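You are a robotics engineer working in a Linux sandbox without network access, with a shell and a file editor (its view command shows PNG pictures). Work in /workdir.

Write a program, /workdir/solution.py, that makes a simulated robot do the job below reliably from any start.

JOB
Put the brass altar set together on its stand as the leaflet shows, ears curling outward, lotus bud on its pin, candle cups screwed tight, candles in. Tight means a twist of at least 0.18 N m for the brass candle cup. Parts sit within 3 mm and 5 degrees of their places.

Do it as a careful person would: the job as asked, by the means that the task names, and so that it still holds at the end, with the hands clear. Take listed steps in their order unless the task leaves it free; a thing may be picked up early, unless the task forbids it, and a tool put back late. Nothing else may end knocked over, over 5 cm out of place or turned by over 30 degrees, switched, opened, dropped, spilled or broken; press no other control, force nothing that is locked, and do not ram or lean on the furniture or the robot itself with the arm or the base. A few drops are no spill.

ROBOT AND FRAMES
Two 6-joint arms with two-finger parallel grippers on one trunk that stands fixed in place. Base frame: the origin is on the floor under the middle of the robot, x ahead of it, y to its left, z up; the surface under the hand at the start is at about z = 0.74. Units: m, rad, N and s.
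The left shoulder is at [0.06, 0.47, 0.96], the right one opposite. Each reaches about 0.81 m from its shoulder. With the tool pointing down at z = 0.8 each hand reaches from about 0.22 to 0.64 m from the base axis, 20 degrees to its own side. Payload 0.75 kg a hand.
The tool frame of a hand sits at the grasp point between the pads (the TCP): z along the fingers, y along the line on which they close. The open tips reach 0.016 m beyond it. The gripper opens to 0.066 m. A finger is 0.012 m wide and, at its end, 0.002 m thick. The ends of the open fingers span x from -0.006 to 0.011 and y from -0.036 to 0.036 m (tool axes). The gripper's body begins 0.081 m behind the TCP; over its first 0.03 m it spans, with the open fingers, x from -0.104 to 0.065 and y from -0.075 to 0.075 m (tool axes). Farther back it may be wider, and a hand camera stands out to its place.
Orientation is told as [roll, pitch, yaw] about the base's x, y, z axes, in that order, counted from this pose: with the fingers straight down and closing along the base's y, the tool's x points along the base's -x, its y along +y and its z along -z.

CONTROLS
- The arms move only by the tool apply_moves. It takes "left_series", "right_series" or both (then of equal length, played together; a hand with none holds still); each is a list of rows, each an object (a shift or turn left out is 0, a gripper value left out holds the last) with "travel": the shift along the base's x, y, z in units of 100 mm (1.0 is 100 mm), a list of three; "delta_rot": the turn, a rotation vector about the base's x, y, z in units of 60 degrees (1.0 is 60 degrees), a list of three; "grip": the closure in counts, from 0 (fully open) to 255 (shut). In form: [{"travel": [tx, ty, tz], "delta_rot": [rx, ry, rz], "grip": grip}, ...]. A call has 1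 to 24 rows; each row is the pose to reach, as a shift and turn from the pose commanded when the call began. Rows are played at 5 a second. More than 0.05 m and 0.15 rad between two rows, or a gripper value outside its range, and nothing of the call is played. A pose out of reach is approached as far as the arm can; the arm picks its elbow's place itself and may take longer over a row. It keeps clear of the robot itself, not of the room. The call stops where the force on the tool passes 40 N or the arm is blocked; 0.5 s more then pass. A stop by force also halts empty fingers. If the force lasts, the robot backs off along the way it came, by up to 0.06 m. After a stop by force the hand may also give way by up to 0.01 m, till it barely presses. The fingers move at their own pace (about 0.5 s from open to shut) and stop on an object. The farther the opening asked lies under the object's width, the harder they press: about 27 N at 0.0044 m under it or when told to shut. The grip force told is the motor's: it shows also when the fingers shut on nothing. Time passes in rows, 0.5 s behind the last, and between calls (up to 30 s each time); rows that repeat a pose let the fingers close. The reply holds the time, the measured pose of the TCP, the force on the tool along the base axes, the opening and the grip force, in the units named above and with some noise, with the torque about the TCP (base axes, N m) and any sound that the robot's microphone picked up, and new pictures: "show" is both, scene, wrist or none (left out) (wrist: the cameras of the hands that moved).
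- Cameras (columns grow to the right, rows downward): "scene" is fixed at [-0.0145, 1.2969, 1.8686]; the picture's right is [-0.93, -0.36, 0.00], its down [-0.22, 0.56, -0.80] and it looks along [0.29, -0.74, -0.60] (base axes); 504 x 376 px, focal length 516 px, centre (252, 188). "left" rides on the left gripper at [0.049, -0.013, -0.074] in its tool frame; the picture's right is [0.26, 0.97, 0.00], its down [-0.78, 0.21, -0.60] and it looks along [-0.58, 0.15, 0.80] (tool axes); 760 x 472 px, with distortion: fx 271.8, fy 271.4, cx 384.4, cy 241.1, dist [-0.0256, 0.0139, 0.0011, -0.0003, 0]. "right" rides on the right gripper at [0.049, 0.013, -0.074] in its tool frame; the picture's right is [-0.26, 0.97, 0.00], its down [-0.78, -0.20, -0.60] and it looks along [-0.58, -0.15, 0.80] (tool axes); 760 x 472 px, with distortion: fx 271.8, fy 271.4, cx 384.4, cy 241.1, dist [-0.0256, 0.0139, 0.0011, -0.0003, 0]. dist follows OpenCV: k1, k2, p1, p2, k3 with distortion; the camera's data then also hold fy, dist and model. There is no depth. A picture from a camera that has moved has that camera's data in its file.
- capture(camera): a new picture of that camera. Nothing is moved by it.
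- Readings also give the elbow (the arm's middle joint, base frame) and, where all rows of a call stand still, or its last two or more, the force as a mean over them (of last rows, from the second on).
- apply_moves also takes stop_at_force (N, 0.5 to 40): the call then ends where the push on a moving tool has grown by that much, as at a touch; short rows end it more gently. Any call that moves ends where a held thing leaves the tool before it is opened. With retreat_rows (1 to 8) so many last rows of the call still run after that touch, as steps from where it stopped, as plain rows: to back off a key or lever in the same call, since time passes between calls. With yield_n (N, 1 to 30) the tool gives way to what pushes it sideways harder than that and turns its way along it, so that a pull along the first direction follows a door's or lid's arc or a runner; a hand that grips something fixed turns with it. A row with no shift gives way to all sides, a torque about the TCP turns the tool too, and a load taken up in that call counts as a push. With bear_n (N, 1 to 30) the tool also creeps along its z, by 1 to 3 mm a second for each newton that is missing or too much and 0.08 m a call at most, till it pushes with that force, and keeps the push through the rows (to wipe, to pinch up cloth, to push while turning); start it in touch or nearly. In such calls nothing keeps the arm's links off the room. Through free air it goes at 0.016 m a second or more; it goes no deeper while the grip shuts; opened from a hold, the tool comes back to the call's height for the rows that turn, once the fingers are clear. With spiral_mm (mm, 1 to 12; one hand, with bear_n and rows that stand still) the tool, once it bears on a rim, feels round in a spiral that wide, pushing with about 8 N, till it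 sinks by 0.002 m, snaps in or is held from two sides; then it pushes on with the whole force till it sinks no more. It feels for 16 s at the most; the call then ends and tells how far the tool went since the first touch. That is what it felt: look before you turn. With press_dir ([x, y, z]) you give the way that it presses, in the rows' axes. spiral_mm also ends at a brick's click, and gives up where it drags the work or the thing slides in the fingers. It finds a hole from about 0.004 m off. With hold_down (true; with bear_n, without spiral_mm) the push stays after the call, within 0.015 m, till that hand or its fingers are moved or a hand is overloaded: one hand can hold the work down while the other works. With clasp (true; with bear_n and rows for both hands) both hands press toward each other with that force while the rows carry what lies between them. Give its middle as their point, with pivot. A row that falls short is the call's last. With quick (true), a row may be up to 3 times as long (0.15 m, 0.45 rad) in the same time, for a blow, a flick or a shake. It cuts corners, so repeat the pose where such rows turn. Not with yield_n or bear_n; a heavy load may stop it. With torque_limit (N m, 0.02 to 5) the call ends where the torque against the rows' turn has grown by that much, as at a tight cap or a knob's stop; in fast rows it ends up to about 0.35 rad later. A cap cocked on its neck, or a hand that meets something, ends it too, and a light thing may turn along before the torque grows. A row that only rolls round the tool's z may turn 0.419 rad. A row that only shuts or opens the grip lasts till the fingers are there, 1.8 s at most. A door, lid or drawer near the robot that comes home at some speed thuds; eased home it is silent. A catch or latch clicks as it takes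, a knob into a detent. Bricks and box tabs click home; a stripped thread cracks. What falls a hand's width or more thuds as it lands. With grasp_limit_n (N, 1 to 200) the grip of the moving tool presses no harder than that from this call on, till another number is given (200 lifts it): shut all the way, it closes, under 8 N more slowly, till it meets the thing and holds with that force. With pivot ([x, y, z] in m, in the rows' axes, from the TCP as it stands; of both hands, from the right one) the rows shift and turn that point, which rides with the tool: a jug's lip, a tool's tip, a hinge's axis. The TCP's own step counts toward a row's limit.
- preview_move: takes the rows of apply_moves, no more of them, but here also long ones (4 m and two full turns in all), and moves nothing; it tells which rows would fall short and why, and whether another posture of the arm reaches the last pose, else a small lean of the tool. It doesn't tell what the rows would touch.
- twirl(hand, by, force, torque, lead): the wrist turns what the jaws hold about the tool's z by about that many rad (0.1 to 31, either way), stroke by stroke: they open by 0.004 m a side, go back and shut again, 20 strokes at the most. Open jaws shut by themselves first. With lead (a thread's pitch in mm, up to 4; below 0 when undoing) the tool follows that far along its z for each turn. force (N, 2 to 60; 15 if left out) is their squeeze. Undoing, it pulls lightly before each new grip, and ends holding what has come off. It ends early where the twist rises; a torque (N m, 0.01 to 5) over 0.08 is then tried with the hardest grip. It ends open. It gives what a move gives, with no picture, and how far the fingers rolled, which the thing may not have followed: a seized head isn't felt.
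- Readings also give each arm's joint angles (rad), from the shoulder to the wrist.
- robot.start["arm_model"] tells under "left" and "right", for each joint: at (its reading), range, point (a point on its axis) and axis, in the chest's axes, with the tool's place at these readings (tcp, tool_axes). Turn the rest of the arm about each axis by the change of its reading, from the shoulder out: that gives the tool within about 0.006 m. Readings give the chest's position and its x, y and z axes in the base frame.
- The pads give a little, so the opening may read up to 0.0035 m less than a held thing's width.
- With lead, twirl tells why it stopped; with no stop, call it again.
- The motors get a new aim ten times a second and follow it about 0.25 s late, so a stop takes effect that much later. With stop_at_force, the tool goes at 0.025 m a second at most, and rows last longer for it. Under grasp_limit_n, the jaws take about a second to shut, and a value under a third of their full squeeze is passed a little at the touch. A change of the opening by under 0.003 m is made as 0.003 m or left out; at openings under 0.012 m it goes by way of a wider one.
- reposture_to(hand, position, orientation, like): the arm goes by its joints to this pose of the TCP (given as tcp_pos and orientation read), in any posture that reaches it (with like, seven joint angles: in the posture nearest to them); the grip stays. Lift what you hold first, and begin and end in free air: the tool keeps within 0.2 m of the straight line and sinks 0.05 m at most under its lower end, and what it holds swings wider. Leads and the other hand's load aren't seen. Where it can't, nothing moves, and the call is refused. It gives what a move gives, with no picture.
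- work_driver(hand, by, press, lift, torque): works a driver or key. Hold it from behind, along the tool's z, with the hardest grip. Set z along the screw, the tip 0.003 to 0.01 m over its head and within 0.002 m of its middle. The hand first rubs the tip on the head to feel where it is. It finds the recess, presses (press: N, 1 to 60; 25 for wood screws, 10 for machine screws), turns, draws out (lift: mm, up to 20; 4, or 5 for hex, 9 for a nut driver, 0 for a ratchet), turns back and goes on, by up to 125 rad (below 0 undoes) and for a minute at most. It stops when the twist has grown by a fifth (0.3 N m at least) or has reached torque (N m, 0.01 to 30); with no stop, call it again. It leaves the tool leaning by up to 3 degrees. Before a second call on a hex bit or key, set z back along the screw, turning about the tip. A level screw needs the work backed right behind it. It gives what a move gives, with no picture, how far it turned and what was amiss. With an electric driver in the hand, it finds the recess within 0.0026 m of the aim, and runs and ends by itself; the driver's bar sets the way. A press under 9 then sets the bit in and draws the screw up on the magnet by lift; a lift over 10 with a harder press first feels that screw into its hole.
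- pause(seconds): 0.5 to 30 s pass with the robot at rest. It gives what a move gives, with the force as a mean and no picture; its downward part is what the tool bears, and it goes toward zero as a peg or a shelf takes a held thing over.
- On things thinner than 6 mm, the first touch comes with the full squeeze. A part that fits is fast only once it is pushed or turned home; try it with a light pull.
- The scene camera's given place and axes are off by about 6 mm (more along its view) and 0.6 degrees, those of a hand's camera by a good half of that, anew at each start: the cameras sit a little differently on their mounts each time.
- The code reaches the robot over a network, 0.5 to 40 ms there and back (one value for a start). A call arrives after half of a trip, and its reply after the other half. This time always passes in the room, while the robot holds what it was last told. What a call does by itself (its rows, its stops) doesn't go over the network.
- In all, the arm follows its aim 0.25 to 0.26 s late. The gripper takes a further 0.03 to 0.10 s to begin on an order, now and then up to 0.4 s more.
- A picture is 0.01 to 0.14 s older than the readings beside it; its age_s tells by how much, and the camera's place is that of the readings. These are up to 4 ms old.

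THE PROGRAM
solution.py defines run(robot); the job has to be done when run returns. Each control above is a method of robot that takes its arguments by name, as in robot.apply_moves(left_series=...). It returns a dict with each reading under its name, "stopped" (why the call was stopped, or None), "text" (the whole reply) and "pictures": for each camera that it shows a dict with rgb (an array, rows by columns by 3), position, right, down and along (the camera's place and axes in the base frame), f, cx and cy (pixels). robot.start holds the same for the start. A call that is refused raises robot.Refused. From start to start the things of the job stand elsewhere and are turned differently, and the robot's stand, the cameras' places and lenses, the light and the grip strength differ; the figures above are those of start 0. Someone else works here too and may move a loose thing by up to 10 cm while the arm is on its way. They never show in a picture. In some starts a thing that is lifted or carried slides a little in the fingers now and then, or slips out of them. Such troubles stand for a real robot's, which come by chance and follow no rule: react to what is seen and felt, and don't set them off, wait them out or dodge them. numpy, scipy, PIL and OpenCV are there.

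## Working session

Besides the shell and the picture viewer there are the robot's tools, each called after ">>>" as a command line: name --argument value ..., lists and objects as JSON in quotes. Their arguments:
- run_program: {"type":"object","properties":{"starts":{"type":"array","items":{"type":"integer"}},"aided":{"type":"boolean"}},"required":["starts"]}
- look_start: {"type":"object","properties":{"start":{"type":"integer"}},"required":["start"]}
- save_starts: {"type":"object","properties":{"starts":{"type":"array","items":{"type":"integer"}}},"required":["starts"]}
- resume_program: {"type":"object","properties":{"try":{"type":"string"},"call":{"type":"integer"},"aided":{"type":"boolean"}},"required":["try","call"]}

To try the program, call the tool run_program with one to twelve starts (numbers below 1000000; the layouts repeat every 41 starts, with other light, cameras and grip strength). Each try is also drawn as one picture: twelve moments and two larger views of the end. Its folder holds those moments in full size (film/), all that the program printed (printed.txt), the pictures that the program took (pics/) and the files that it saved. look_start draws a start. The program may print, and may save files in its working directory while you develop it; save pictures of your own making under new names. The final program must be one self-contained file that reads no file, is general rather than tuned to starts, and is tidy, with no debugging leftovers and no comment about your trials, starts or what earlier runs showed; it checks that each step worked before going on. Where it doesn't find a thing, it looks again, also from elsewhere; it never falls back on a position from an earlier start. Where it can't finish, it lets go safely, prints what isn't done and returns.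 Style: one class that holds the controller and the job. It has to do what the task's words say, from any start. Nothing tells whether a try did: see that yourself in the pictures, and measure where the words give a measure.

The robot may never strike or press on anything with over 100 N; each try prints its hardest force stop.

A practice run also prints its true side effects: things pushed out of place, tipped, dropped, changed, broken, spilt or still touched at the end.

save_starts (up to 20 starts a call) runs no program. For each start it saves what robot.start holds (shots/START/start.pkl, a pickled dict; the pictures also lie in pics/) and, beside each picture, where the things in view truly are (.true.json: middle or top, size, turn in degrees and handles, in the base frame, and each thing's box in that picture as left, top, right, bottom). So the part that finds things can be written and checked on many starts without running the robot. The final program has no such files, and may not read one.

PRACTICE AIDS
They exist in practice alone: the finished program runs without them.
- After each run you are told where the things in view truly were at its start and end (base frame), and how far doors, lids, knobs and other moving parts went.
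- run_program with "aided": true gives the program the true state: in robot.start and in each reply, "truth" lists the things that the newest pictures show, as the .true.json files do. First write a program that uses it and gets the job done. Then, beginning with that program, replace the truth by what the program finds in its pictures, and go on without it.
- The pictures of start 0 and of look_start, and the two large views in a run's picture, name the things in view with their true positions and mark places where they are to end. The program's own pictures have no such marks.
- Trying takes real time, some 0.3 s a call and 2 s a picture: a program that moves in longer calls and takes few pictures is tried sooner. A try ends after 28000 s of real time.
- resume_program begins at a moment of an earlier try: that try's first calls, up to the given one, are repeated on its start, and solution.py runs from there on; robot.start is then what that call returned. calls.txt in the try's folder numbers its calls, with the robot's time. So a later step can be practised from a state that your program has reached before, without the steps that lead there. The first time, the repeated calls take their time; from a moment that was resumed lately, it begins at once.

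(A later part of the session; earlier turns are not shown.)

View /workdir/runs/046_start165/film.png

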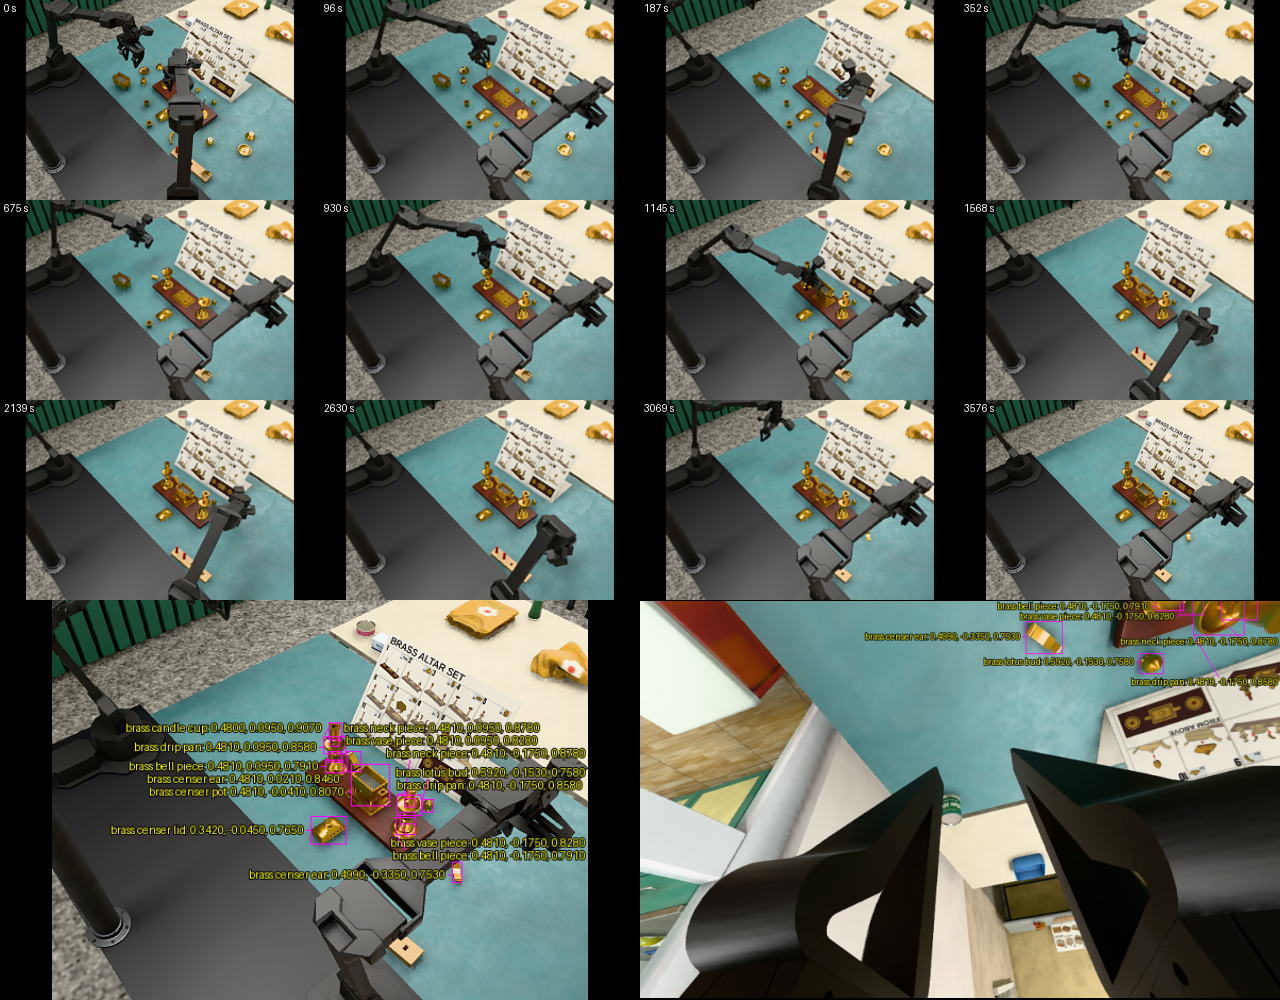

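```bash
cd /workdir; wc -l src/*; cat src/a_head.py src/b_shapes.py
```

```text
   199 src/a_head.py
   149 src/b_shapes.py
   358 src/c_vision.py
   179 src/d_grasps.py
   165 src/e_estimate.py
   217 src/f_find.py
   243 src/g_plan.py
   116 src/h_motion.py
   271 src/i_work.py
    73 src/j_job.py
  1970 total
"""Puts the brass altar set together on its stand with two soft arms and their hand cameras."""
import itertools
from types import SimpleNamespace as Record

import cv2
import numpy as np
from numpy.linalg import inv, norm
from scipy.linalg import block_diag
from scipy.ndimage import gaussian_filter, maximum_filter
from scipy.optimize import linear_sum_assignment
from scipy.sparse.csgraph import dijkstra
from scipy.spatial import ConvexHull
from scipy.spatial.transform import Rotation

MM = 0.001
DEG = np.pi / 180
TABLE = 0.74
UP = np.array([0.0, 0.0, 1.0])


# ---------------------------------------------------------------- rigid frames

def frame(place=(0, 0, 0), axes=np.eye(3)):
    """Homogeneous frames from places and axes; both may be stacks."""
    place, axes = np.asarray(place, float), np.asarray(axes, float)
    pose = np.zeros(np.broadcast_shapes(place.shape[:-1], axes.shape[:-2]) + (4, 4))
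    pose[..., :3, :3], pose[..., :3, 3], pose[..., 3, 3] = axes, place, 1
    return pose


def turn(vector):
    return Rotation.from_rotvec(np.reshape(vector, (-1, 3))).as_matrix().reshape(np.shape(vector) + (3,))


def euler(order, *angles):
    """Axes after turns about the named axes, each taken along by the turns before it."""
    axes = np.eye(3)
    for name, angle in zip(order, angles):
        cross, angle = np.cross(np.eye(3), np.eye(3)['XYZ'.index(name)]), np.asarray(angle)[..., None, None]
        axes = axes @ (np.eye(3) + np.sin(angle) * cross + (1 - np.cos(angle)) * (cross @ cross))
    return axes


def upright(x, y, z, yaw=0.0):
    return frame(np.stack(np.broadcast_arrays(x, y, z), -1), euler('Z', yaw))


def pointing(tilt, heading, roll=0.0):
    """Tool axes with the fingers tilted from straight down toward a heading."""
    return euler('ZYZ', heading, np.pi - tilt, roll)


def carry(pose, points):
    return np.asarray(points) @ pose[..., :3, :3].swapaxes(-1, -2) + pose[..., None, :3, 3]


def shifted(pose, shift):
    return frame(pose[..., :3, 3] + shift, pose[..., :3, :3])


def nudged(pose, step):
    """The pose after a shift and a turn about its own origin, both in the outer axes."""
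    return frame(pose[..., :3, 3] + step[..., :3], turn(step[..., 3:]) @ pose[..., :3, :3])


def gap(goal, pose):
    """The step that nudges pose onto goal."""
    rotation = Rotation.from_matrix(goal[..., :3, :3] @ pose[..., :3, :3].swapaxes(-1, -2))
    return np.concatenate([goal[..., :3, 3] - pose[..., :3, 3], rotation.as_rotvec()], -1)


def wrap(angle):
    return (angle + np.pi) % (2 * np.pi) - np.pi


# ---------------------------------------------------------------- arm kinematics

def make_arm(side, start):
    """Link lengths, joint senses and ranges of one arm, taken from the robot's own description."""
    model = start['arm_model'][side]
    index = [i for i, axis in enumerate(model['axis']) if norm(axis) > 0.5]
    points, axes = np.array(model['point'])[index], np.array(model['axis'])[index]
    upper, fore, hand = points[2] - points[1], points[4] - points[2], model['tcp'] - points[4]
    sense = np.sign([axes[0, 2], 1, 1, axes[3] @ fore, 1, axes[5] @ hand])
    outward = np.cross(axes[1], UP)
    return Record(
        side=side, index=index, sense=sense, shoulder=points[1] + start['chest position'],
        upper=norm(upper), fore=norm(fore), hand=norm(hand),
        crank=np.arctan2(upper @ outward, upper[2]) - model['at'][index[1]],
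        limits=np.sort(np.array(model['range'])[index] * sense[:, None]).T)


def forward(arm, q):
    """Tool poses for joint angles: waist, shoulder, elbow, forearm roll, wrist pitch, wrist roll."""
    waist, shoulder, elbow, *wrist = np.moveaxis(q, -1, 0)
    fore = euler('ZY', waist, shoulder + elbow)
    axes = fore @ euler('ZYZ', *wrist)
    upper = euler('ZY', waist, shoulder + arm.crank)
    return frame(arm.shoulder + arm.upper * upper[..., 2] + arm.fore * fore[..., 2] + arm.hand * axes[..., 2], axes)


def inverse(arm, pose, near=np.zeros(6)):
    """Joint angles for tool poses, the wrist on the branch nearer to `near`; the elbow is straight out of reach."""
    x, y, z = np.moveaxis(pose[..., :3, 3] - arm.hand * pose[..., :3, 2] - arm.shoulder, -1, 0)
    span = np.sqrt(x * x + y * y + z * z)
    bend = np.arccos(np.clip((span ** 2 - arm.upper ** 2 - arm.fore ** 2) / (2 * arm.upper * arm.fore), -1, 1))
    lean = np.arccos(z / span) - np.arctan2(arm.fore * np.sin(bend), arm.upper + arm.fore * np.cos(bend))
    waist = np.arctan2(y, x)
    m = euler('ZY', waist, lean + bend).swapaxes(-1, -2) @ pose[..., :3, :3]
    roll = np.arctan2(m[..., 1, 2], m[..., 0, 2])
    twist = wrap(np.arctan2(m[..., 1, 0] - m[..., 0, 1], m[..., 0, 0] + m[..., 1, 1]) - roll)
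    flip = abs(wrap(roll - near[..., 3])) > np.pi / 2
    pitch = np.arccos(np.clip(m[..., 2, 2], -1, 1)) * (1 - 2 * flip)
    return np.stack([waist, lean - arm.crank, bend + arm.crank,
                     wrap(roll + np.pi * flip), pitch, wrap(twist + np.pi * flip)], -1)


def gravity_torques(arm, q, load=0.0):
    """The torques on the joints from the weight of the arm and of a load at the TCP."""
    upper, fore = euler('ZY', q[..., 0], q[..., 1] + arm.crank), euler('ZY', q[..., 0], q[..., 1] + q[..., 2])
    wrist = fore @ euler('ZY', q[..., 3], q[..., 4])
    hand = wrist @ euler('Z', q[..., 5]) @ (HAND_MOMENT + load * arm.hand * UP)
    lower = hand + (FORE_MOMENT + load * arm.fore) * fore[..., 2]
    whole = lower + (UPPER_MOMENT + load * arm.upper) * upper[..., 2]
    pairs = zip((whole, whole, lower, hand, hand, hand),
                (UP, fore[..., 1], fore[..., 1], fore[..., 2], wrist[..., 1], wrist[..., 2]))
    return np.stack([moment[..., 0] * axis[..., 1] - moment[..., 1] * axis[..., 0] for moment, axis in pairs], -1)


UPPER_MOMENT, FORE_MOMENT, HAND_MOMENT = 6.6, 4.5, np.array([-0.07, 0.0, 0.7])
SHOULDER_STRENGTH = 12.1  # N m; the shoulder holds more, but does not lift it
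SOFTNESS = np.array([0.1, 0.135, 0.1, 0.6, 0.45, 0.6]) * DEG  # per N m
FRICTION = np.array([0.07, 0.18, 0.18, 0.15, 0.17, 0.2]) * DEG  # of the unloaded joints
LAG_DOUBT = np.array([[0.1, 0.25, 0.2, 0.2, 0.2, 0.2], [0.06, 0.18, 0.15, 0.1, 0.1, 0.1]]).T * DEG
JOINTS, BASE, PLAY, SLACK = slice(0, 6), slice(6, 12), slice(12, 15), slice(15, 21)
ARM_DOUBT = np.r_[np.array([1.5, 1, 1, 3, 3, 3.5]) * DEG, np.array([5, 5, 2]) * MM, [0.4 * DEG] * 3,
                  [0.6 * DEG] * 3, [0.8 * MM] * 3, [0.25 * DEG] * 3]


def joint_lags(arm, q):
    """Each joint's sag under the weight that it bears, and its friction, which grows with that weight."""
    sag = -SOFTNESS * gravity_torques(arm, q, arm.weight)
    return sag + arm.lags[:, 0], FRICTION + 0.55 * abs(sag) + arm.lags[:, 1]


def joint_errors(arm, errors, q):
    """The joints' offsets, with the play of the wrist taken up by the hand's weight."""
    return errors[JOINTS] + np.r_[0, 0, 0, errors[PLAY]] * np.tanh(gravity_torques(arm, q) / 0.03)


def base_error(arm, errors):
    return nudged(frame(arm.shoulder), errors[BASE]) @ frame(-arm.shoulder)


def true_pose(arm, q, errors=None):
    """Where the tool really is at joint readings q."""
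    errors = arm.errors if errors is None else errors
    return nudged(base_error(arm, errors) @ forward(arm, q + joint_errors(arm, errors, q)), errors[SLACK])


def joints_for(arm, pose, near=np.zeros(6)):
    """The joint readings at which the tool really has this pose."""
    q = inverse(arm, inv(base_error(arm, arm.errors)) @ nudged(pose, -arm.errors[SLACK]), near)
    return q - joint_errors(arm, arm.errors, q - arm.errors[JOINTS])


def give(arm):
    """How far the tool gives way upward to a push of one newton."""
    return SOFTNESS @ (gravity_torques(arm, arm.q, 1) - gravity_torques(arm, arm.q)) ** 2


def overload(arm, q, weight):
    return abs(gravity_torques(arm, q, weight)[..., 1]) - SHOULDER_STRENGTH


def hoist(arm, q):
    """The degrees by which the shoulder has to rise along a joint path while it can't lift its load."""
    return (overload(arm, q, arm.weight) > 0).mean() * max(q[0, 1] - q[-1, 1], 0) / DEG


def sparing_joints(arm, poses):
    """A joint path through nearby poses; where the shoulder can't lift its load, the tool leans back instead."""
    leans = np.outer(np.arange(0, 30, 0.25) * DEG, np.r_[0, 0, 0, euler('Z', arm.q[0])[:, 1]])
    path = [arm.q]
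    for pose in poses:
        q = joints_for(arm, nudged(pose, leans), path[-1])
        able = (overload(arm, q, arm.weight) < 0) | (q[:, 1] > arm.q[1] - 0.3 * DEG)
        path.append(q[able.argmax()])
    return np.array(path[1:])


def read_arm(arm, reply):
    """Joint readings, refined by the finer reading of the tool's pose, and that pose."""
    q = np.array(reply[arm.side + '_joint angles'])[arm.index] * arm.sense
    pose = frame(reply[arm.side + '_tcp_pos'], euler('ZYX', *reply[arm.side + '_orientation'][::-1]) @ pointing(0, 0))
    weight = np.array([1, 1, 1, 0.1, 0.1, 0.1]) * 10
    here = forward(arm, q)
    slope = gap(forward(arm, q + 1e-5 * np.eye(6)), here).T / 1e-5 * weight[:, None]
    return q + np.linalg.solve(slope.T @ slope + np.eye(6), slope.T @ (gap(pose, here) * weight)), pose


# ---------------------------------------------------------------- shapes of the parts (mm, origin under the middle)

TURNED = {  # convex pieces as (radius, height) outlines, and the radii of the circles on the top face
    'bell': ([[(22.2, 0), (23.1, 8.8), (18, 17.4), (9.5, 24.9)], [(9.5, 24.9), (10.6, 26.3), (11, 30)]], [3.4]),
    'vase': ([[(11.7, 0), (11.8, 3.1), (9.7, 4.9)],
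              [(9.7, 4.9), (15.2, 14.8), (17.4, 21.6), (17.1, 28.7), (14.8, 33), (7, 39.5)],
              [(7, 39.5), (10.4, 42.4), (11, 45)]], [3.4]),
    'pan': ([[(15.4, 0), (22.4, 2.5), (26.2, 5), (28.2, 6.6), (28.9, 15)]], [26.8, 9, 3.4]),
    'neck': ([[(10.3, 0), (10.4, 3.1), (7.6, 5.3)], [(7.6, 5.3), (11.8, 8), (11.7, 15.9), (7.1, 19.7)],
              [(7.1, 19.7), (10.4, 20.9), (10.5, 24)]], [3.4]),
    'cup': ([[(10.6, 0), (12.8, 5.8)], [(12.8, 5.8), (13.6, 7.5), (13.3, 28)],
             [(13.3, 28), (15.5, 31.2), (15.2, 34)]], [8.2]),
    'bud': ([[(10.5, 0), (10.7, 1.8), (9.1, 4.3)],
             [(9.1, 4.3), (12.4, 9), (14.2, 15.8), (12.8, 24), (6, 32.2), (1.4, 37)]], []),
    'candle': ([[(6.5, 0), (6.5, 57.4), (3, 63)]], []),
}
ROD_SPAN, ROD_TOP, FOOT_TOP, PLATE_TOP, THREAD = 135, 161, 36, 38.8, 4
SOCKET_SPAN, SOCKET_TOP, POT_TOP, EAR_PEG = 48.6, 62, 74, 14.5
SLOTS, CANDLE_HOLES, CANDLE_SEAT, HOLDER_TOP = (4, 68), (-38, -82), 4, 20
LEAFLET_SPAN, BORE_MOUTH = 210, 4.5
THREADED = ('bell', 'vase', 'pan', 'neck')
EAR_OUTER = [(-5.3, 0), (-3.6, 11.6), (2.5, 23.6), (12, 32.9), (22, 38.9)]
EAR_INNER = [(5.4, 0), (7.4, 12.1), (12.6, 23.8), (18.5, 29.3), (23.8, 34.5)]
SIGNS = list(itertools.product((-1, 1), repeat=2))


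def ring(radius, z, x=0, y=0, count=28):
    angles = np.arange(count) * 2 * np.pi / count
    return np.c_[x + radius * np.cos(angles), y + radius * np.sin(angles), np.full(count, float(z))]


def lathe(outline, x=0, y=0, count=28):
    return np.vstack([ring(radius, z, x, y, count) for radius, z in outline])


def oblong(a, b, z, x=0, y=0):
    return np.array([[x - a, y - b, z], [x + a, y - b, z], [x + a, y + b, z], [x - a, y + b, z]], float)


def block(levels, x=0, y=0):
    """A stack of oblongs, each (half length, half width, height) and, if its corners are cut, by how much."""
    return np.vstack([oblong(a - i, b - j, z, x, y) for a, b, z, *cut in levels
                      for i, j in ([(0, *cut), (*cut, 0)] if cut else [(0, 0)])])


def prism(points, half_width):
    return np.array([[x, y, z] for x, z in points for y in (-half_width, half_width)], float)


def make_shape(solids, marks=(), rim_only=False):
    """Edges, faces and bounding primitives of a union of convex solids, with flat loops drawn on it."""
    solids = [np.asarray(solid, float) * MM for solid in solids]
    hulls = [ConvexHull(solid) for solid in solids]
    planes = [hull.equations[np.unique(hull.equations.round(5), axis=0, return_index=True)[1]] for hull in hulls]
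    ends, normals = [], []
    for solid, hull in zip(solids, hulls):
        face, corner = np.nonzero(hull.neighbors > np.arange(len(hull.neighbors))[:, None])
        pairs = solid[hull.simplices[face[:, None], (corner[:, None] + [1, 2]) % 3]]
        sides = hull.equations[np.c_[face, hull.neighbors[face, corner]], :3]
        probes = pairs.mean(1, keepdims=True) + (0.4 * sides - 0.3 * sides[:, ::-1]) * MM
        buried = np.any([(probes @ plane[:, :3].T + plane[:, 3]).max(-1) < 0 for plane in planes], (0, 2))
        keep = ((sides[:, 0] * sides[:, 1]).sum(1) < 0.9999) & ~buried
        ends.append(pairs[keep])
        normals.append(sides[keep])
    sharp = [(sides[:, 0] * sides[:, 1]).sum(1) < 0.65 for sides in normals]
    for loop in marks:
        ends.append(np.stack([loop, np.roll(loop, -1, 0)], 1) * MM)
        normals.append(np.tile(UP if loop[0, 2] else -UP, (len(loop), 2, 1)))
        sharp.append(np.ones(len(loop), bool))
    low, high = np.array([s.min(0) for s in solids]), np.array([s.max(0) for s in solids])
    centres, halves, middle = (low + high) / 2, (high - low) / 2, (low.min(0) + high.max(0)) / 2
    turned = [norm((s - c)[:, :2], axis=1).max() < 1.01 * h[:2].min() for s, c, h in zip(solids, centres, halves)]
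    corners = np.vstack(solids)
    return Record(solids=solids, corners=corners, planes=np.vstack(planes),
                  first=np.cumsum([0] + [len(p) for p in planes[:-1]]), ends=np.vstack(ends),
                  normals=np.vstack(normals), sharp=np.concatenate(sharp), rim_only=rim_only,
                  centres=centres, halves=halves, rounding=halves[:, 0] * turned,
                  middle=middle, radius=norm(corners - middle, axis=1).max())


def make_shapes():
    shapes = {}
    for kind, (pieces, circles) in TURNED.items():
        marks = [ring(radius, pieces[-1][-1][1]) for radius in circles] + [ring(BORE_MOUTH, 0)] * (kind in THREADED)
        shapes[kind] = make_shape([lathe(piece, count=36) for piece in pieces], marks)
    rods = (-ROD_SPAN, ROD_SPAN)
    shapes['stand'] = make_shape(
        [block([(183.8 - inset, 63.9 - inset, z, 1.5)
                for inset, z in ((0.9, 7.7), (0, 9.7), (0, 22.2), (0.4, 23.7), (1.5, 24.8), (3, 25.2))]),
         block([(50.7, 38, 25.2), (50.7, 38, 28.5)]), block([(46, 32, 28.5), (46, 32, PLATE_TOP)])]
        + [lathe([(34, 25.2), (34, 29.7), (26.2, FOOT_TOP)], x, count=40) for x in rods]
        + [lathe([(2.9, FOOT_TOP), (2.9, ROD_TOP)], x, count=16) for x in rods],
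        [ring(5.6, PLATE_TOP, 28 * i, 16 * j, 16) for i, j in SIGNS])
    shapes['holder'] = make_shape([block([(100, 22, 0), (100, 22, 20)])], [oblong(4.3, 6.3, 20, x) for x in SLOTS])
    shapes['pot'] = make_shape(
        [block([(40, 26, 47), (40, 26, POT_TOP)]),
         block([(35.2, 22, 25.8, 3.6), (41.5, 28, 37.6, 5.8), (42, 27.9, 48.1, 5.8)])]
        + [block([(41, 0.7, 71), (41, 0.7, 73.8)], 0, 26.5 * i) for i in (-1, 1)]
        + [block([(9.8, 10.7, 45), (9.8, 10.7, SOCKET_TOP)], 47 * i) for i in (-1, 1)]
        + [lathe(piece, 28 * i, 16 * j, 12) for i, j in SIGNS
           for piece in ([(3.6, 0), (4.4, 9.6)], [(4.4, 9.6), (6.6, 21.5), (7.3, 25.8)])],
        [oblong(36.1, 21.7, POT_TOP)] + [oblong(4.5, 6.4, SOCKET_TOP, SOCKET_SPAN * i) for i in (-1, 1)])
    knob = [lathe([(10.7, 27), (10.7, 39.4)]), lathe([(2.6, 39.4), (2.6, 48.5), (2, 50.3)], count=12)]
    dome = block([(39.5, 26.6, 6, 5.2), (39.5, 26.6, 11.1, 5.2), (33.8, 21.3, 20, 4.5), (22.4, 14.5, 27, 5.3),
                  (9.5, 9.5, 30.4, 2)])
    shapes['lid'] = make_shape([block([(35.2, 19.8, 0), (35.2, 19.8, 6.5)]), dome, *knob])
    shapes['knob'] = make_shape(knob)
    shapes['ear'] = make_shape(
        [block([(3, 4.9, -EAR_PEG), (3.8, 6, -11.9), (3.8, 6, 0)]), prism(ring(4.8, 0, 25.9, 38.4, 16)[:, :2], 8)]
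        + [prism(EAR_OUTER[i:i + 2] + EAR_INNER[i:i + 2], 7.7) for i in range(4)])
    return shapes


def finger_solids(opening):
    """Blade, heel and root of both fingers in tool axes; their inner faces close in toward the tips."""
    def slab(points):
        return np.array([[x, opening / MM / 2 + 0.099 * (15 - z) + side * thick, z]
                         for x, z, thick in points for side in (0, 1)])
    blade = slab([(-2.6, 15.3, 1.8), (7.1, 15.3, 1.8), (16.1, -30.5, 17.6), (19.5, -44, 19.7), (-26.9, -51.6, 20)])
    heel = slab([(x, z, 19.7) for x, z, _ in ring(9.6, 0, 16.5, -50, 16)])
    root = slab([(-26.9, -51.6, 19.7), (16.9, -51.6, 19.7), (16.9, -81, 21), (-22.4, -81, 21)])
    return [solid * [1, side, 1] for solid in (blade, heel, root) for side in (1, -1)]


def distance_to(shape, points):
    """Distance of points, given in the shape's axes, from the boxes and cylinders round its pieces."""
    beyond = abs(points[..., None, :] - shape.centres) - shape.halves
    flat = np.maximum(beyond[..., :2] + shape.rounding[:, None], 0)
    side = np.hypot(flat[..., 0], flat[..., 1]) - shape.rounding
    return np.hypot(np.maximum(side, 0), np.maximum(beyond[..., 2], 0)).min(-1)


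def poises(kind, shape):
    """The poses, but for their place, in which a part that is let go lies on its side or drops back onto its foot."""
    tilts = {'bell': (30, 50, 120), 'pan': (35, 60, 78, 90), 'lid': (40,), 'pot': (15, 90), 'ear': (-117,)}
    axes = np.concatenate([euler('ZY' if kind == 'ear' else 'ZX', np.arange(0, 360, 45) * DEG, tilt * DEG)
                           for tilt in tilts.get(kind, (90,))])
    lowest = (axes[:, 2] @ shape.corners.T).min(1, keepdims=True)
    return frame((TABLE - lowest) * UP - axes @ shape.middle * (1 - UP), axes)


def rests(kind):
    """The poses, but for their place, in which a part is laid out on the table."""
    if kind == 'ear':
        ways = frame(8 * MM * UP, euler('X', np.array([90, -90]) * DEG))
        return (upright(0, 0, TABLE, np.arange(0, 360, 12) * DEG)[:, None] @ ways).reshape(-1, 4, 4)
    return upright(0, 0, TABLE, np.arange(0, 180, 180 if kind in TURNED else 6 if kind == 'holder' else 12) * DEG)
```

```bash
cd /workdir; cat src/d_grasps.py src/g_plan.py
```

```text
# ---------------------------------------------------------------- grasps and the room that a hand needs

ORDER = ('bell', 'vase', 'pan', 'neck', 'cup', 'pot', 'ear', 'lid', 'bud', 'candle')
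STACK = {'bell': 36, 'vase': 66, 'pan': 111, 'neck': 126, 'cup': 154}
MOUNTS = {  # what a part sits on, its places along that, its height over it, and how deep it goes in (mm)
    **{kind: ('stand', (-ROD_SPAN, ROD_SPAN), height, ROD_TOP - height) for kind, height in STACK.items()},
    'pot': ('stand', (0,), 30, 8.8), 'ear': ('pot', (-SOCKET_SPAN, SOCKET_SPAN), SOCKET_TOP, EAR_PEG),
    'lid': ('pot', (0,), 67, 7), 'bud': ('lid', (0,), 39.4, 10.6), 'candle': ('cup', (0,), 16, 18)}
WEIGHTS = dict(zip(ORDER, (2.9, 1.9, 1.9, 0.6, 1.1, 5.3, 0.7, 2.5, 0.9, 0.1)))
ROUND_GRIPS = {  # heights on a part's axis at which the pads take it, the best first, and its width (mm)
    'bell': ((5, 28), 46), 'vase': ((25, 31, 42), 34), 'pan': ((13,), 58), 'neck': ((12.5, 20), 24),
    'cup': ((14, 24), 31), 'bud': ((16, 21), 27), 'candle': ((42,), 13), 'lid': ((35,), 22)}
BACK_OFF, LIFT, HOVER, BERTH, PUSH_OPENING = np.array([55, 45, 20, 31, 6]) * MM
ROUTE_STEPS = np.array([1.5, 1.5, 2, 4, 4, 8]) * DEG
FULL_SQUEEZE, WAX_SQUEEZE = 200, 14
UNFIT, RELAY_COST, TIGHT, OPEN, PATIENCE, STEPS = 100.0, 7.0, 0.18, 0.066, 5, 60
PARK = np.array([0, -15, 100, 0, 75, 0]) * DEG
TOUR = (  # the left tool's place, tilt, inward heading and roll for each picture of the table; mirrored for the right
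    (0.37, 0.17, 1, -20, -20, -10), (0.33, 0.24, 1, -15, 30, 0), (0.39, 0.28, 1, -25, 40, -10),
    (0.35, 0.21, 1, -25, 80, -10), (0.48, 0.27, 1, -20, 70, 10), (0.48, 0.25, 1, -25, 90, -30),
    (0.44, 0.40, 1, -15, 60, -30), (0.40, 0.28, 1.02, 25, 55, 0))
PAD, PAD_END = np.array([2, 0, 9.5]), np.array([2, 0, 12])
STEP_UNITS = np.repeat([MM, DEG], 3)
IN_HAND = np.array([1.5, 0.6, 1.5, 1, 3, 1.5]) * STEP_UNITS
CREEP = np.array([0.5, 0.2, 0.5, 0.3, 1.5, 0.3]) * STEP_UNITS
SLIDE = np.array([5, 1, 5, 4, 14, 4]) * STEP_UNITS
SPIRAL = np.array([0.65 * MM * k ** 0.5 * euler('Z', 3.14 * k ** 0.5)[:, 0] for k in range(1, 67)]).reshape(-1, 3, 3)


def count_of(kind):
    return 1 if kind in ('holder', 'pot', 'lid', 'bud') else 2


def mounts(kind):
    """The poses that parts of a kind have on what they sit on."""
    _, places, height, _ = MOUNTS[kind]
    return [upright(x * MM, 0, height * MM, np.pi * (x < 0)) for x in places]


def pad_grasp(point, closing, approach, pad=PAD):
    """The tool pose that lays a point of the pads, given in mm, on a point of a part."""
    axes = np.c_[np.cross(closing, approach), closing, approach]
    return frame((point - axes @ pad) * MM, axes)


def tip_depth(tilt):
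    """How far, in mm, the tips of tilted fingers reach below the middle of the pads."""
    return 5.8 * np.cos(tilt) + 5.1 * abs(np.sin(tilt))


def make_grasps(kind):
    """Tool poses in the part's frame, with the part's width and a dislike for each."""
    grasps = []
    if kind in ROUND_GRIPS:
        heights, width = ROUND_GRIPS[kind]
        ways = [(tilt * DEG, height, PAD, ((tilt - 40) * DEG) ** 2 + 2 * rank) for rank, height in enumerate(heights)
                for tilt in [0, 12, 22, 30, 37, 44, 51, 58] + [68, 78] * (kind == 'candle')]
        ways += [(tilt * DEG, heights[0], PAD_END if kind == 'candle' else PAD, 3.5)
                 for tilt in (range(-90, 91, 15) if kind == 'lid' else np.arange(-180, 180, 7.5))]
        headings = range(0, 180, 15 if kind == 'lid' else 180)
        for (tilt, height, pad, dislike), heading in itertools.product(ways, headings):
            _, closing, approach = pointing(tilt, heading * DEG).T
            height = max(height, 3.5 + 30 * (kind == 'lid') + tip_depth(tilt))
            if kind == 'pan' and abs(tilt) > np.pi / 2:
                height = 13 - tip_depth(np.pi - tilt)
            grasps.append((pad_grasp(height * UP, closing, approach, pad), width, dislike))
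        if kind in ('vase', 'neck', 'cup', 'bud'):
            length = TURNED[kind][0][-1][-1][1]
            grasps += [(pad_grasp(length / 2 * UP, side * UP, np.array([1, 0, 0])), length, 5) for side in (-1, 1)]
    elif kind == 'pot':
        for tilt in np.arange(-40, 41, 10) * DEG:
            _, closing, approach = pointing(tilt, 0).T
            grasps.append((pad_grasp(np.array([0, 0, 57]), closing, approach, PAD_END), 55, tilt ** 2))
        for tilt, side in itertools.product(np.arange(0, 41, 10) * DEG, (-1, 1)):
            _, closing, approach = pointing(tilt, side * np.pi / 2).T
            point = np.array([46.6, side * 10 * np.sin(tilt), 55 + 7 * np.sin(tilt)])
            grasps.append((pad_grasp(point, closing, approach, PAD_END), 21, 2.5))
    else:
        normal, along, side = euler('Y', 23 * DEG)[:, 0], euler('Y', 23 * DEG)[:, 2], np.array([0, 1, 0])
        for sign, angle in itertools.product((-1, 1), np.arange(-105, 106, 15) * DEG):
            approach = np.sin(angle) * side - np.cos(angle) * along
            inset = np.sign(angle) * 4.5 * abs(np.sin(2 * angle))
            if abs(angle) > 40 * DEG:
                pose = pad_grasp(np.array([4.8, -inset, 18.1]), sign * normal, approach)
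                grasps.append((pose, 11, 0.3 + (abs(angle) < 50 * DEG)))
            if abs(angle) < 70 * DEG:
                pose = pad_grasp(np.array([4.8, 0, 18.1]), sign * side, pointing(angle, 0)[:, 2])
                curl_hides_peg = pose[0, 0] > 0
                grasps.append((pose, 16, 0.3 * angle ** 2 + 2 * curl_hides_peg))
                from_hollow = pad_grasp(np.array([12, 0, 22]), sign * side, pointing(angle - 120 * DEG, 0)[:, 2])
                grasps.append((from_hollow, 16, 4 + 3 * (angle < 50 * DEG)))
    poses, widths, dislikes = map(np.array, zip(*grasps))
    yaws = np.arange(0, 360, 7.5 if kind in TURNED else 360 if kind == 'ear' else 180) * DEG
    return Record(poses=poses, widths=widths * MM, dislikes=dislikes, turns=upright(0, 0, 0, yaws))


def hand_spheres():
    """Spheres that fill the shut hand: centres, radii, and the side to which each moves as the hand opens."""
    spheres = []
    for z, side in itertools.product((14.5, 10, 5, 0, -7, -15, -25, -37, -51, -68), (-1, 1)):
        radius = min(1.2 + 0.17 * (15 - z), 10)
        low, high = max(-4 - 0.34 * (15 - z), -27) + radius, min(9 + 0.22 * (15 - z), 25) - radius
        spheres += [(x, side * (radius + 0.099 * (15 - z)), z, radius, side) for x in np.linspace(low, high, 3)]
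    spheres += [(0, y, -98, 24, 0) for y in (-56, -28, 0, 28, 56)]
    spheres += [(x, y, z, radius, 0) for y in (-12, 12)
                for x, z, radius in ((48, -92, 24), (24, -100, 24), (-40, -112, 25), (-80, -113, 28))]
    spheres += [(0, 0, z, 45, 0) for z in (-135, -170, -205)]
    spheres = np.array(spheres, float)
    return Record(centres=spheres[:, :3] * MM, radii=spheres[:, 3] * MM, sides=spheres[:, 4])


HAND = hand_spheres()


def hand_centres(tools, openings):
    return carry(tools, HAND.centres + np.multiply.outer(np.multiply.outer(openings, HAND.sides), [0, 0.5, 0]))


def arm_spheres(arm, q, openings):
    """Centres and radii of spheres on the hand and the forearm."""
    tools = true_pose(arm, q)
    wrist = tools[..., :3, 3] - arm.hand * tools[..., :3, 2]
    fore = euler('ZY', q[..., 0], q[..., 1] + q[..., 2])[..., 2]
    forearm = wrist[..., None, :] - fore[..., None, :] * np.array([0.05, 0.1, 0.16])[:, None]
    return np.concatenate([hand_centres(tools, openings), forearm], -2), np.r_[HAND.radii, [0.04] * 3]


def clearances(centres, radii, obstacles, far=0.03):
    """For each obstacle, the least distance of each set of spheres from it, up to `far`."""
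    gaps = []
    for shape, pose in obstacles:
        points = (centres - pose[:3, 3]) @ pose[:3, :3]
        low, high = shape.corners.min(0), shape.corners.max(0)
        near = (abs(points - (low + high) / 2) < (high - low) / 2 + radii[:, None] + far).all(-1)
        distance = np.full(near.shape, np.inf)
        distance[near] = distance_to(shape, points[near])
        gaps.append(np.minimum((distance - radii).min(-1), far))
    return np.array(gaps)


def strain(arm, q, weight):
    """How awkward joint paths (paths, waypoints, joints) are for straight moves; UNFIT where they can't be done."""
    bend, pitch = q[..., 2] - arm.crank, abs(q[..., 4])
    margin = np.minimum(q - arm.limits[0], arm.limits[1] - q).min(-1)
    unfit = ((bend < 16 * DEG) | (bend > 150 * DEG) | (pitch < 12 * DEG) | (margin < 0)).any(-1)
    unfit |= (abs(np.diff(q[..., 3::2], axis=-2)) > 55 * DEG).any((-2, -1))
    cost = (np.maximum(50 * DEG - bend, 0) / (25 * DEG)) ** 2 + (np.maximum(bend - 120 * DEG, 0) / (20 * DEG)) ** 2
    cost += (np.maximum(30 * DEG - pitch, 0) / (14 * DEG)) ** 2 + 0.1 * (q[..., 3] ** 2 + q[..., 5] ** 2)
    cost += (np.maximum(8 * DEG - margin, 0) / (7 * DEG)) ** 2
    burden = np.interp(overload(arm, q, weight).max(-1), (-0.4, 0.2, 3), (0, 1.5, 4))
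    return np.where(unfit, UNFIT, cost.max(-1) + burden)


def handling_path(tools, away, shift):
    """The waypoints of a grasp, a release or a push: along `away` while empty, along `shift` with the part."""
    empty = [shifted(tools, share * BACK_OFF * away) for share in (1, 0.45, 0)]
    return np.stack(empty + [shifted(tools, share * shift) for share in (0.3, 0.65, 1)], -3)


def stations(arm, goal):
    """Joint readings that a way to `goal` may pass: over and beside the straight way, or easing the shoulder."""
    shares = np.array([0, 1, 0.5] + [0.25, 0.5, 0.75] * bool(arm.held))[:, None]
    line = arm.q + shares * (goal - arm.q)
    poses = true_pose(arm, line[:3])
    poses, ends = np.concatenate([poses, nudged(poses[0], shares[3:] * gap(poses[1], poses[0]))]), poses[:2, 2, 3]
    shifts = np.array([(x, y, z) for x, y in ((0, 0), (0.1, 0), (-0.1, 0), (0, 0.1), (0, -0.1))
                       for z in (*ends, 0.87, 0.94, 1.01, 1.08) if z >= ends.min()])
    q = joints_for(arm, shifted(poses, shifts[:, None] - poses[:, :3, 3] * UP), line).reshape(-1, 6)
    if overload(arm, arm.q, arm.weight) > 0:
        eased = arm.q + lattice((15, 15), (0, 1), (30, 10), (0, 1), (90, 18), (0, 1)) * DEG
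        eased = eased[(eased[:, 2] < arm.q[2]) & ((overload(arm, eased, arm.weight) < 0) | (eased[:, 4] == arm.q[4]))]
        q = np.vstack([q, eased])
    return q[((q > arm.limits[0] + 3 * DEG) & (q < arm.limits[1])).all(1) & (q[:, 2] > arm.crank + 8 * DEG)]


def open_for(width):
    return np.minimum(width + 16 * MM, OPEN)

    # ------------------------------------------------------------ planning

    def finished(self, kind):
        """The poses that the parts of a kind have in the finished set."""
        if kind == 'stand':
            return [place_of(self.stand)]
        return [pose @ local for pose in self.finished(MOUNTS[kind][0]) for local in mounts(kind)]

    def obstacles(self, without=(), built=()):
        """What stands in the way, with the kinds in `built` thought of as already in their places."""
        return (self.scenery([*without, *(thing for thing in self.things if thing.kind in built)]) + self.fixtures
                + self.suspects + [(self.shapes[kind], pose) for kind in built for pose in self.finished(kind)])

    def path_costs(self, arm, paths, openings, obstacles, weight=0.0):
        """Costs of straight paths (paths, waypoints) of the tool."""
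        costs, openings = np.full(len(paths), UNFIT), np.broadcast_to(openings, paths.shape[:2])
        above = np.nonzero((hand_centres(paths[:, 2], openings[:, 2])[..., 2] - HAND.radii).min(1) > TABLE)[0]
        for first in range(0, len(above), 400):
            fit = above[first:first + 400]
            q = joints_for(arm, paths[fit], joints_for(arm, paths[fit, paths.shape[1] // 2])[:, None])
            costs[fit] = strain(arm, q, weight)
            fit, q = fit[costs[fit] < UNFIT], q[costs[fit] < UNFIT]
            gaps = clearances(*arm_spheres(arm, q, openings[fit]), obstacles, 0.015).min(-1)
            costs[fit] = np.where((gaps < 0.5 * MM).any(0), UNFIT, costs[fit] + 2 * ((1 - gaps / 0.015) ** 3).sum(0))
        return costs

    def handlings(self, arm, thing, pose, rise, grasps=None, built=()):
        """For each grasp, the least cost of taking or leaving the thing at a pose, and the tool's path for it."""
        grasps = grasps or self.grasps[thing.kind]
        tools = pose @ grasps.turns[:, None] @ grasps.poses
        upward = UP - tools[..., :3, 1] * tools[..., 2:3, 1] - 0.01 * tools[..., :3, 2]
        aways = [-tools[..., :3, 2]] + [upward / norm(upward, axis=-1, keepdims=True)] * (thing.kind != 'ear')
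        paths = np.concatenate([handling_path(tools, away, rise * UP) for away in aways])
        widths = np.tile(grasps.widths, len(paths))[:, None]
        costs = self.path_costs(arm, paths.reshape(-1, 6, 4, 4), np.where(np.arange(6) < 3, open_for(widths), widths),
                                self.obstacles([thing], built), WEIGHTS[thing.kind]).reshape(paths.shape[:2])
        costs[len(tools):] += 0.3
        return costs.min(0), paths[costs.argmin(0), np.arange(costs.shape[1])]

    def mounted(self, kind):
        return [thing for thing in self.things if thing.kind == kind and thing.done]

    def loose(self, kinds=ORDER):
        return [thing for thing in self.things if thing.kind in kinds and not thing.done]

    def seats(self, kind):
        """The free places for parts of a kind, each on its parent, with the depth to which a part goes in."""
        seats = [Record(parent=parent, local=local, depth=MOUNTS[kind][3] * MM, final=True)
                 for parent in self.mounted(MOUNTS[kind][0]) for local in mounts(kind)]
        return [seat for seat in seats
                if all(norm(gap(place_of(thing), place_of(seat))[:3]) > 0.02 for thing in self.mounted(kind))]

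    def best_move(self, thing, takes, seat):
        """The cheapest way to bring a thing to a seat in one grasp, given each arm's ways to take it."""
        moves = [Record(cost=UNFIT)]
        for arm, (costs, paths) in takes:
            if costs.min() < UNFIT:
                leave = self.handlings(arm, thing, place_of(seat), seat.depth + HOVER)[0]
                total = costs + leave + self.grasps[thing.kind].dislikes
                i = total.argmin()
                moves.append(Record(cost=total[i], thing=thing, arm=arm, grasp=i, path=paths[i], seat=seat))
        return min(moves, key=cost_of)

    def takes(self, thing, pose, built=()):
        """Each arm's ways to take a thing at a pose; those in which the shoulder can't lift it cost more."""
        ways = [(arm, self.handlings(arm, thing, pose, LIFT, built=built)) for arm in self.arms]
        for arm, (costs, paths) in ways:
            excess = overload(arm, joints_for(arm, paths[:, 2]), WEIGHTS[thing.kind])
            costs += np.interp(excess, (0.8, 1.5, 2), (0, 5, 30))
        return ways

    def nearest_arm(self, point):
        return min(self.arms, key=lambda arm: norm(arm.shoulder - point))

    def free_spots(self, thing, arms):
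        """Places on the table with room for the thing, the roomiest and best within reach of these arms first."""
        spots = self.table[(self.table[:, 0] < 0.66) & (abs(self.table[:, 1]) < 0.4)]
        spare = 0.025 if tumbled(thing) else 0.008 * (thing.kind == 'ear')
        width = norm(thing.shape.corners[:, :2], axis=1).max(keepdims=True) + spare
        room = clearances(spots[:, None] + (TABLE + 0.015) * UP, width, self.obstacles([thing]), 0.05).min(0)
        reach = np.max([norm(spots[:, :2] - arm.shoulder[:2], axis=1) for arm in arms], 0)
        chosen = []
        for i in np.argsort(abs(reach - 0.45) - 2 * room):
            if room[i] > 0.01 and all(norm(spots[i] - spot) > 0.04 for spot in chosen):
                chosen.append(spots[i])
        return chosen

    def halts(self, thing, arms):
        """Groups of places at which a thing can be set down on its way: the holder's slots, then spots on the table."""
        taken = [place_of(other)[:3, 3] for other in self.things if other.kind == 'ear' and other is not thing]
        for holder in [other for other in self.things if other.kind == 'holder' and thing.kind == 'ear']:
            slots = [Record(parent=holder, local=upright(x * MM, 0, HOLDER_TOP * MM, yaw), depth=EAR_PEG * MM,
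                            final=False) for x in SLOTS for yaw in (0, np.pi)]
            yield [slot for slot in slots if all(norm(place_of(slot)[:3, 3] - place) > 0.02 for place in taken)]
        for spot in self.free_spots(thing, arms)[:40:4 if tumbled(thing) else 1]:
            yield [Record(parent=None, local=shifted(rest, spot), depth=0.0, final=False) for rest in ways_down(thing)]

    def best_relay(self, thing, takes, seat=None):
        """The cheapest way to set a thing down where it can be taken anew and, given its seat, brought there."""
        best, dislikes = Record(cost=UNFIT), self.grasps[thing.kind].dislikes
        seat = None if thing.kind == 'ear' and tumbled(thing) else seat
        leaves = [dislikes + (self.handlings(arm, thing, place_of(seat), seat.depth + HOVER)[0] if seat else 0)
                  for arm in self.arms]
        arms = self.arms if seat else [self.nearest_arm(place_of(thing)[:3, 3])]
        for tried, halts in enumerate(self.halts(thing, arms)):
            if best.cost < 3 + tried / 2:
                break
            for halt in halts:
                ways = self.takes(thing, place_of(halt))
                onward = min((costs + leave).min() for (_, (costs, _)), leave in zip(ways, leaves))
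                if tumbled(thing):
                    rise, fall = (halt.local - place_of(thing))[2, 2], 1 - halt.local[2, 2]
                    onward = 3 * fall + min(onward, 15 + 15 * fall if rise > 0.3 else 40 + 5 * fall)
                for (arm, (costs, paths)), (_, (there, _)) in zip(takes, ways):
                    total = costs + there + dislikes + onward
                    i = total.argmin()
                    if total[i] < best.cost:
                        best = Record(cost=total[i], thing=thing, arm=arm, grasp=i, path=paths[i], seat=halt)
        best.cost += RELAY_COST / 2
        return best

    def awkwardness(self, thing, pose):
        """How hard a thing would be to take at a pose, by the grasps that are left, the reach and the room."""
        efforts = np.sort([costs + self.grasps[thing.kind].dislikes for _, (costs, _) in self.takes(thing, pose)], None)
        middle = carry(pose, thing.shape.middle[None])
        reach = norm((middle - self.nearest_arm(middle).shoulder)[0, :2])
        room = clearances(middle, np.zeros(1), self.obstacles([thing]), 0.08).min()
        return efforts[:5].mean() / 5 + 60 * abs(reach - 0.52) + 200 * (0.08 - room)

    def best_push(self, thing):
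        """The best way to push a part that can't be taken along the table, or round, so that it can."""
        pose, others, pushes = place_of(thing), self.obstacles([thing]), [Record(cost=UNFIT)]
        middle = carry(pose, thing.shape.middle[None])[0]
        points = carry(pose, np.linspace(*thing.shape.ends.swapaxes(0, 1), 5).reshape(-1, 3)) - middle
        axes = pointing(*lattice((60, 6), (90, 15), (60, 30)).T * DEG)
        for heading, side, length in itertools.product(np.arange(0, 360, 20) * DEG, (-1, 0, 1), (0.045, 0.02)):
            way = euler('Z', heading)
            step = length * np.r_[(1 - 0.6 * abs(side)) * way[:, 0], -side * DEG / MM * UP]
            slides = nudged(frame(middle), np.outer((0.3, 0.65, 1), step))
            if clearances(carry(slides, 0.8 * points), np.zeros(len(points)), others).min() == 0:
                continue
            ahead, aside, up = (points @ way).T
            offset = 0.6 * side * (side * aside).max()
            start = middle + way @ (ahead[abs(aside - offset) < 0.012].min() - 0.012, offset, min(up.min() + 0.013, 0))
            tools = frame(start - axes @ PAD_END * MM, axes)
            paths = handling_path(tools, (UP - axes[..., 2]) / 2, (length + 0.01) * way[:, 0])
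            gaps = clearances(hand_centres(paths[:, :3], PUSH_OPENING), HAND.radii, [(thing.shape, pose)])
            paths = paths[gaps.min((0, 2)) > MM]
            costs = np.array([self.path_costs(arm, paths, PUSH_OPENING, others) for arm in self.arms])
            if (costs < UNFIT).any():
                i, j = np.unravel_index(costs.argmin(), costs.shape)
                cost = costs.min() / 3 + self.awkwardness(thing, slides[-1] @ shifted(pose, -middle))
                pushes.append(Record(cost=cost, thing=thing, arm=self.arms[i], path=paths[j], seat=None))
        return min(pushes, key=cost_of)

    def next_move(self, kind):
        """Shares the loose parts of a kind out among their seats and tells the best move to make now."""
        parts, seats = self.loose([kind]), self.seats(kind)
        if not parts:
            raise RuntimeError(f'the next {kind} does not show')
        takes = [self.takes(part, place_of(part)) for part in parts]
        moves = [[self.best_move(part, ways, seat) for seat in seats] for part, ways in zip(parts, takes)]
        for with_relays in (False, True):
            costs = np.array([[move.cost + 3 * norm(gap(place_of(part), place_of(seat))[:3])
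                               for move, seat in zip(row, seats)] for row, part in zip(moves, parts)])
            chosen = [moves[i][j] for i, j in zip(*linear_sum_assignment(costs))]
            if with_relays or max(move.cost for move in chosen) < RELAY_COST:
                break
            moves = [[min(move, self.best_relay(part, ways, seat), key=cost_of) if move.cost > RELAY_COST else move
                      for move, seat in zip(row, seats)] for row, part, ways in zip(moves, parts, takes)]
        move = min(chosen, key=cost_of)
        if move.cost >= UNFIT:
            move = min([move] + [self.best_push(part) for part in parts if not part.parent], key=cost_of)
        if move.cost >= UNFIT:
            raise RuntimeError(f'no way found to bring the next {kind} to its place')
        return move

    def early_move(self, thing):
        """A move that fetches a thing out from where the parts mounted before it would block it; None if not needed."""
        def effort(takes):
            return min((costs + self.grasps[thing.kind].dislikes).min() for _, (costs, _) in takes)

        later = effort(self.takes(thing, place_of(thing), ORDER[:ORDER.index(thing.kind)]))
        if later > RELAY_COST:
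            takes = self.takes(thing, place_of(thing))
            if effort(takes) < min(later - RELAY_COST / 2, UNFIT / 2):
                move = self.best_relay(thing, takes)
                return move if move.cost < UNFIT else None

    def best_stroke(self, cup):
        """The arm, the half angle and the middle tool pose of the best stroke about a cup's axis."""
        grasps, strokes, place = self.grasps['cup'], [], place_of(cup)[:3, 3]
        holds = (grasps.turns[:, None] @ grasps.poses[grasps.dislikes < 2]).reshape(-1, 4, 4)
        entries = handling_path(upright(*place) @ holds, -holds[:, :3, 2], 0)[:, :3]
        for arm, half in itertools.product(self.arms, np.array([110, 80, 60, 42, 30]) * DEG):
            sweeps = upright(*place, np.linspace(half, -half, 7)) @ holds[:, None]
            costs = np.max([self.path_costs(arm, paths, open_for(grasps.widths[0]), self.obstacles([cup]))
                            for paths in (entries, sweeps)], 0) + 3 / half + 5 * norm(holds[:, :2, 2], axis=1)
            i = costs.argmin()
            strokes.append(Record(cost=costs[i], cup=cup, arm=arm, half=half, hold=holds[i], path=entries[i]))
        if min(map(cost_of, strokes)) >= UNFIT:
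            raise RuntimeError('no way found to turn the cup')
        return min(strokes, key=cost_of)

    def room(self, arm, q):
        """For joint readings: how far the hand and what it holds are from everything, and where a fingertip is."""
        centres, radii = arm_spheres(arm, q, np.full(len(q), arm.opening))
        if arm.held:
            corners = arm.held.shape.corners[::7 if arm.held.kind in TURNED else 1]
            centres = np.concatenate([centres, carry(true_pose(arm, q) @ arm.held.local, corners)], 1)
            radii = np.r_[radii, np.zeros(len(corners))]
        gaps = clearances(centres, radii, self.obstacles([arm.held]), BERTH).min(0)
        return np.minimum(gaps, (centres[..., 2] - radii).min(1) - TABLE), centres[:, 0]

    def route(self, arm, goal):
        """Joint waypoints to `goal` that keep clear of everything, and keep a load low and level where they can."""
        def crowding(q):
            gaps, tips = self.room(arm, q)
            wanted = np.minimum((end_gaps - 2 * MM + 0.15 * norm(tips[:, None] - ends, axis=2)).min(1), BERTH - MM)
            return np.maximum(wanted - gaps, 0) / np.maximum(wanted, 8 * MM)

        def lean(q):
            return np.arccos((true_pose(arm, q) @ arm.held.local)[:, 2, 2].min()) if arm.held else 0

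        nodes = np.vstack([arm.q, goal, stations(arm, goal)])
        end_gaps, ends = self.room(arm, nodes[:2])
        nodes = nodes[crowding(nodes) < 0.3]
        heights = np.maximum(true_pose(arm, nodes)[:, 2, 3] - ends[:, 2].min(), 0) * bool(arm.held)
        costs = (abs(nodes[:, None] - nodes).max(2) + 0.5) * (1 + 12 * (heights[:, None] + heights))
        checked = set()
        while True:
            way, previous = [1], dijkstra(costs, indices=0, return_predecessors=True)[1]
            while way[0]:
                way.insert(0, previous[way[0]])
            legs = set(zip(way, way[1:])) - checked
            if not legs:
                return nodes[way[1:]]
            for i, j in legs:
                q = np.linspace(nodes[i], nodes[j], int((abs(nodes[j] - nodes[i]) / ROUTE_STEPS).max()) + 2)
                worst, tipped = crowding(q).max(), max(lean(q) - lean(nodes[:2]) - 15 * DEG, 0)
                costs[i, j] += 20 * worst + 200 * worst ** 3 + 8 * hoist(arm, q) + 4 * arm.weight * tipped
            checked |= legs
```

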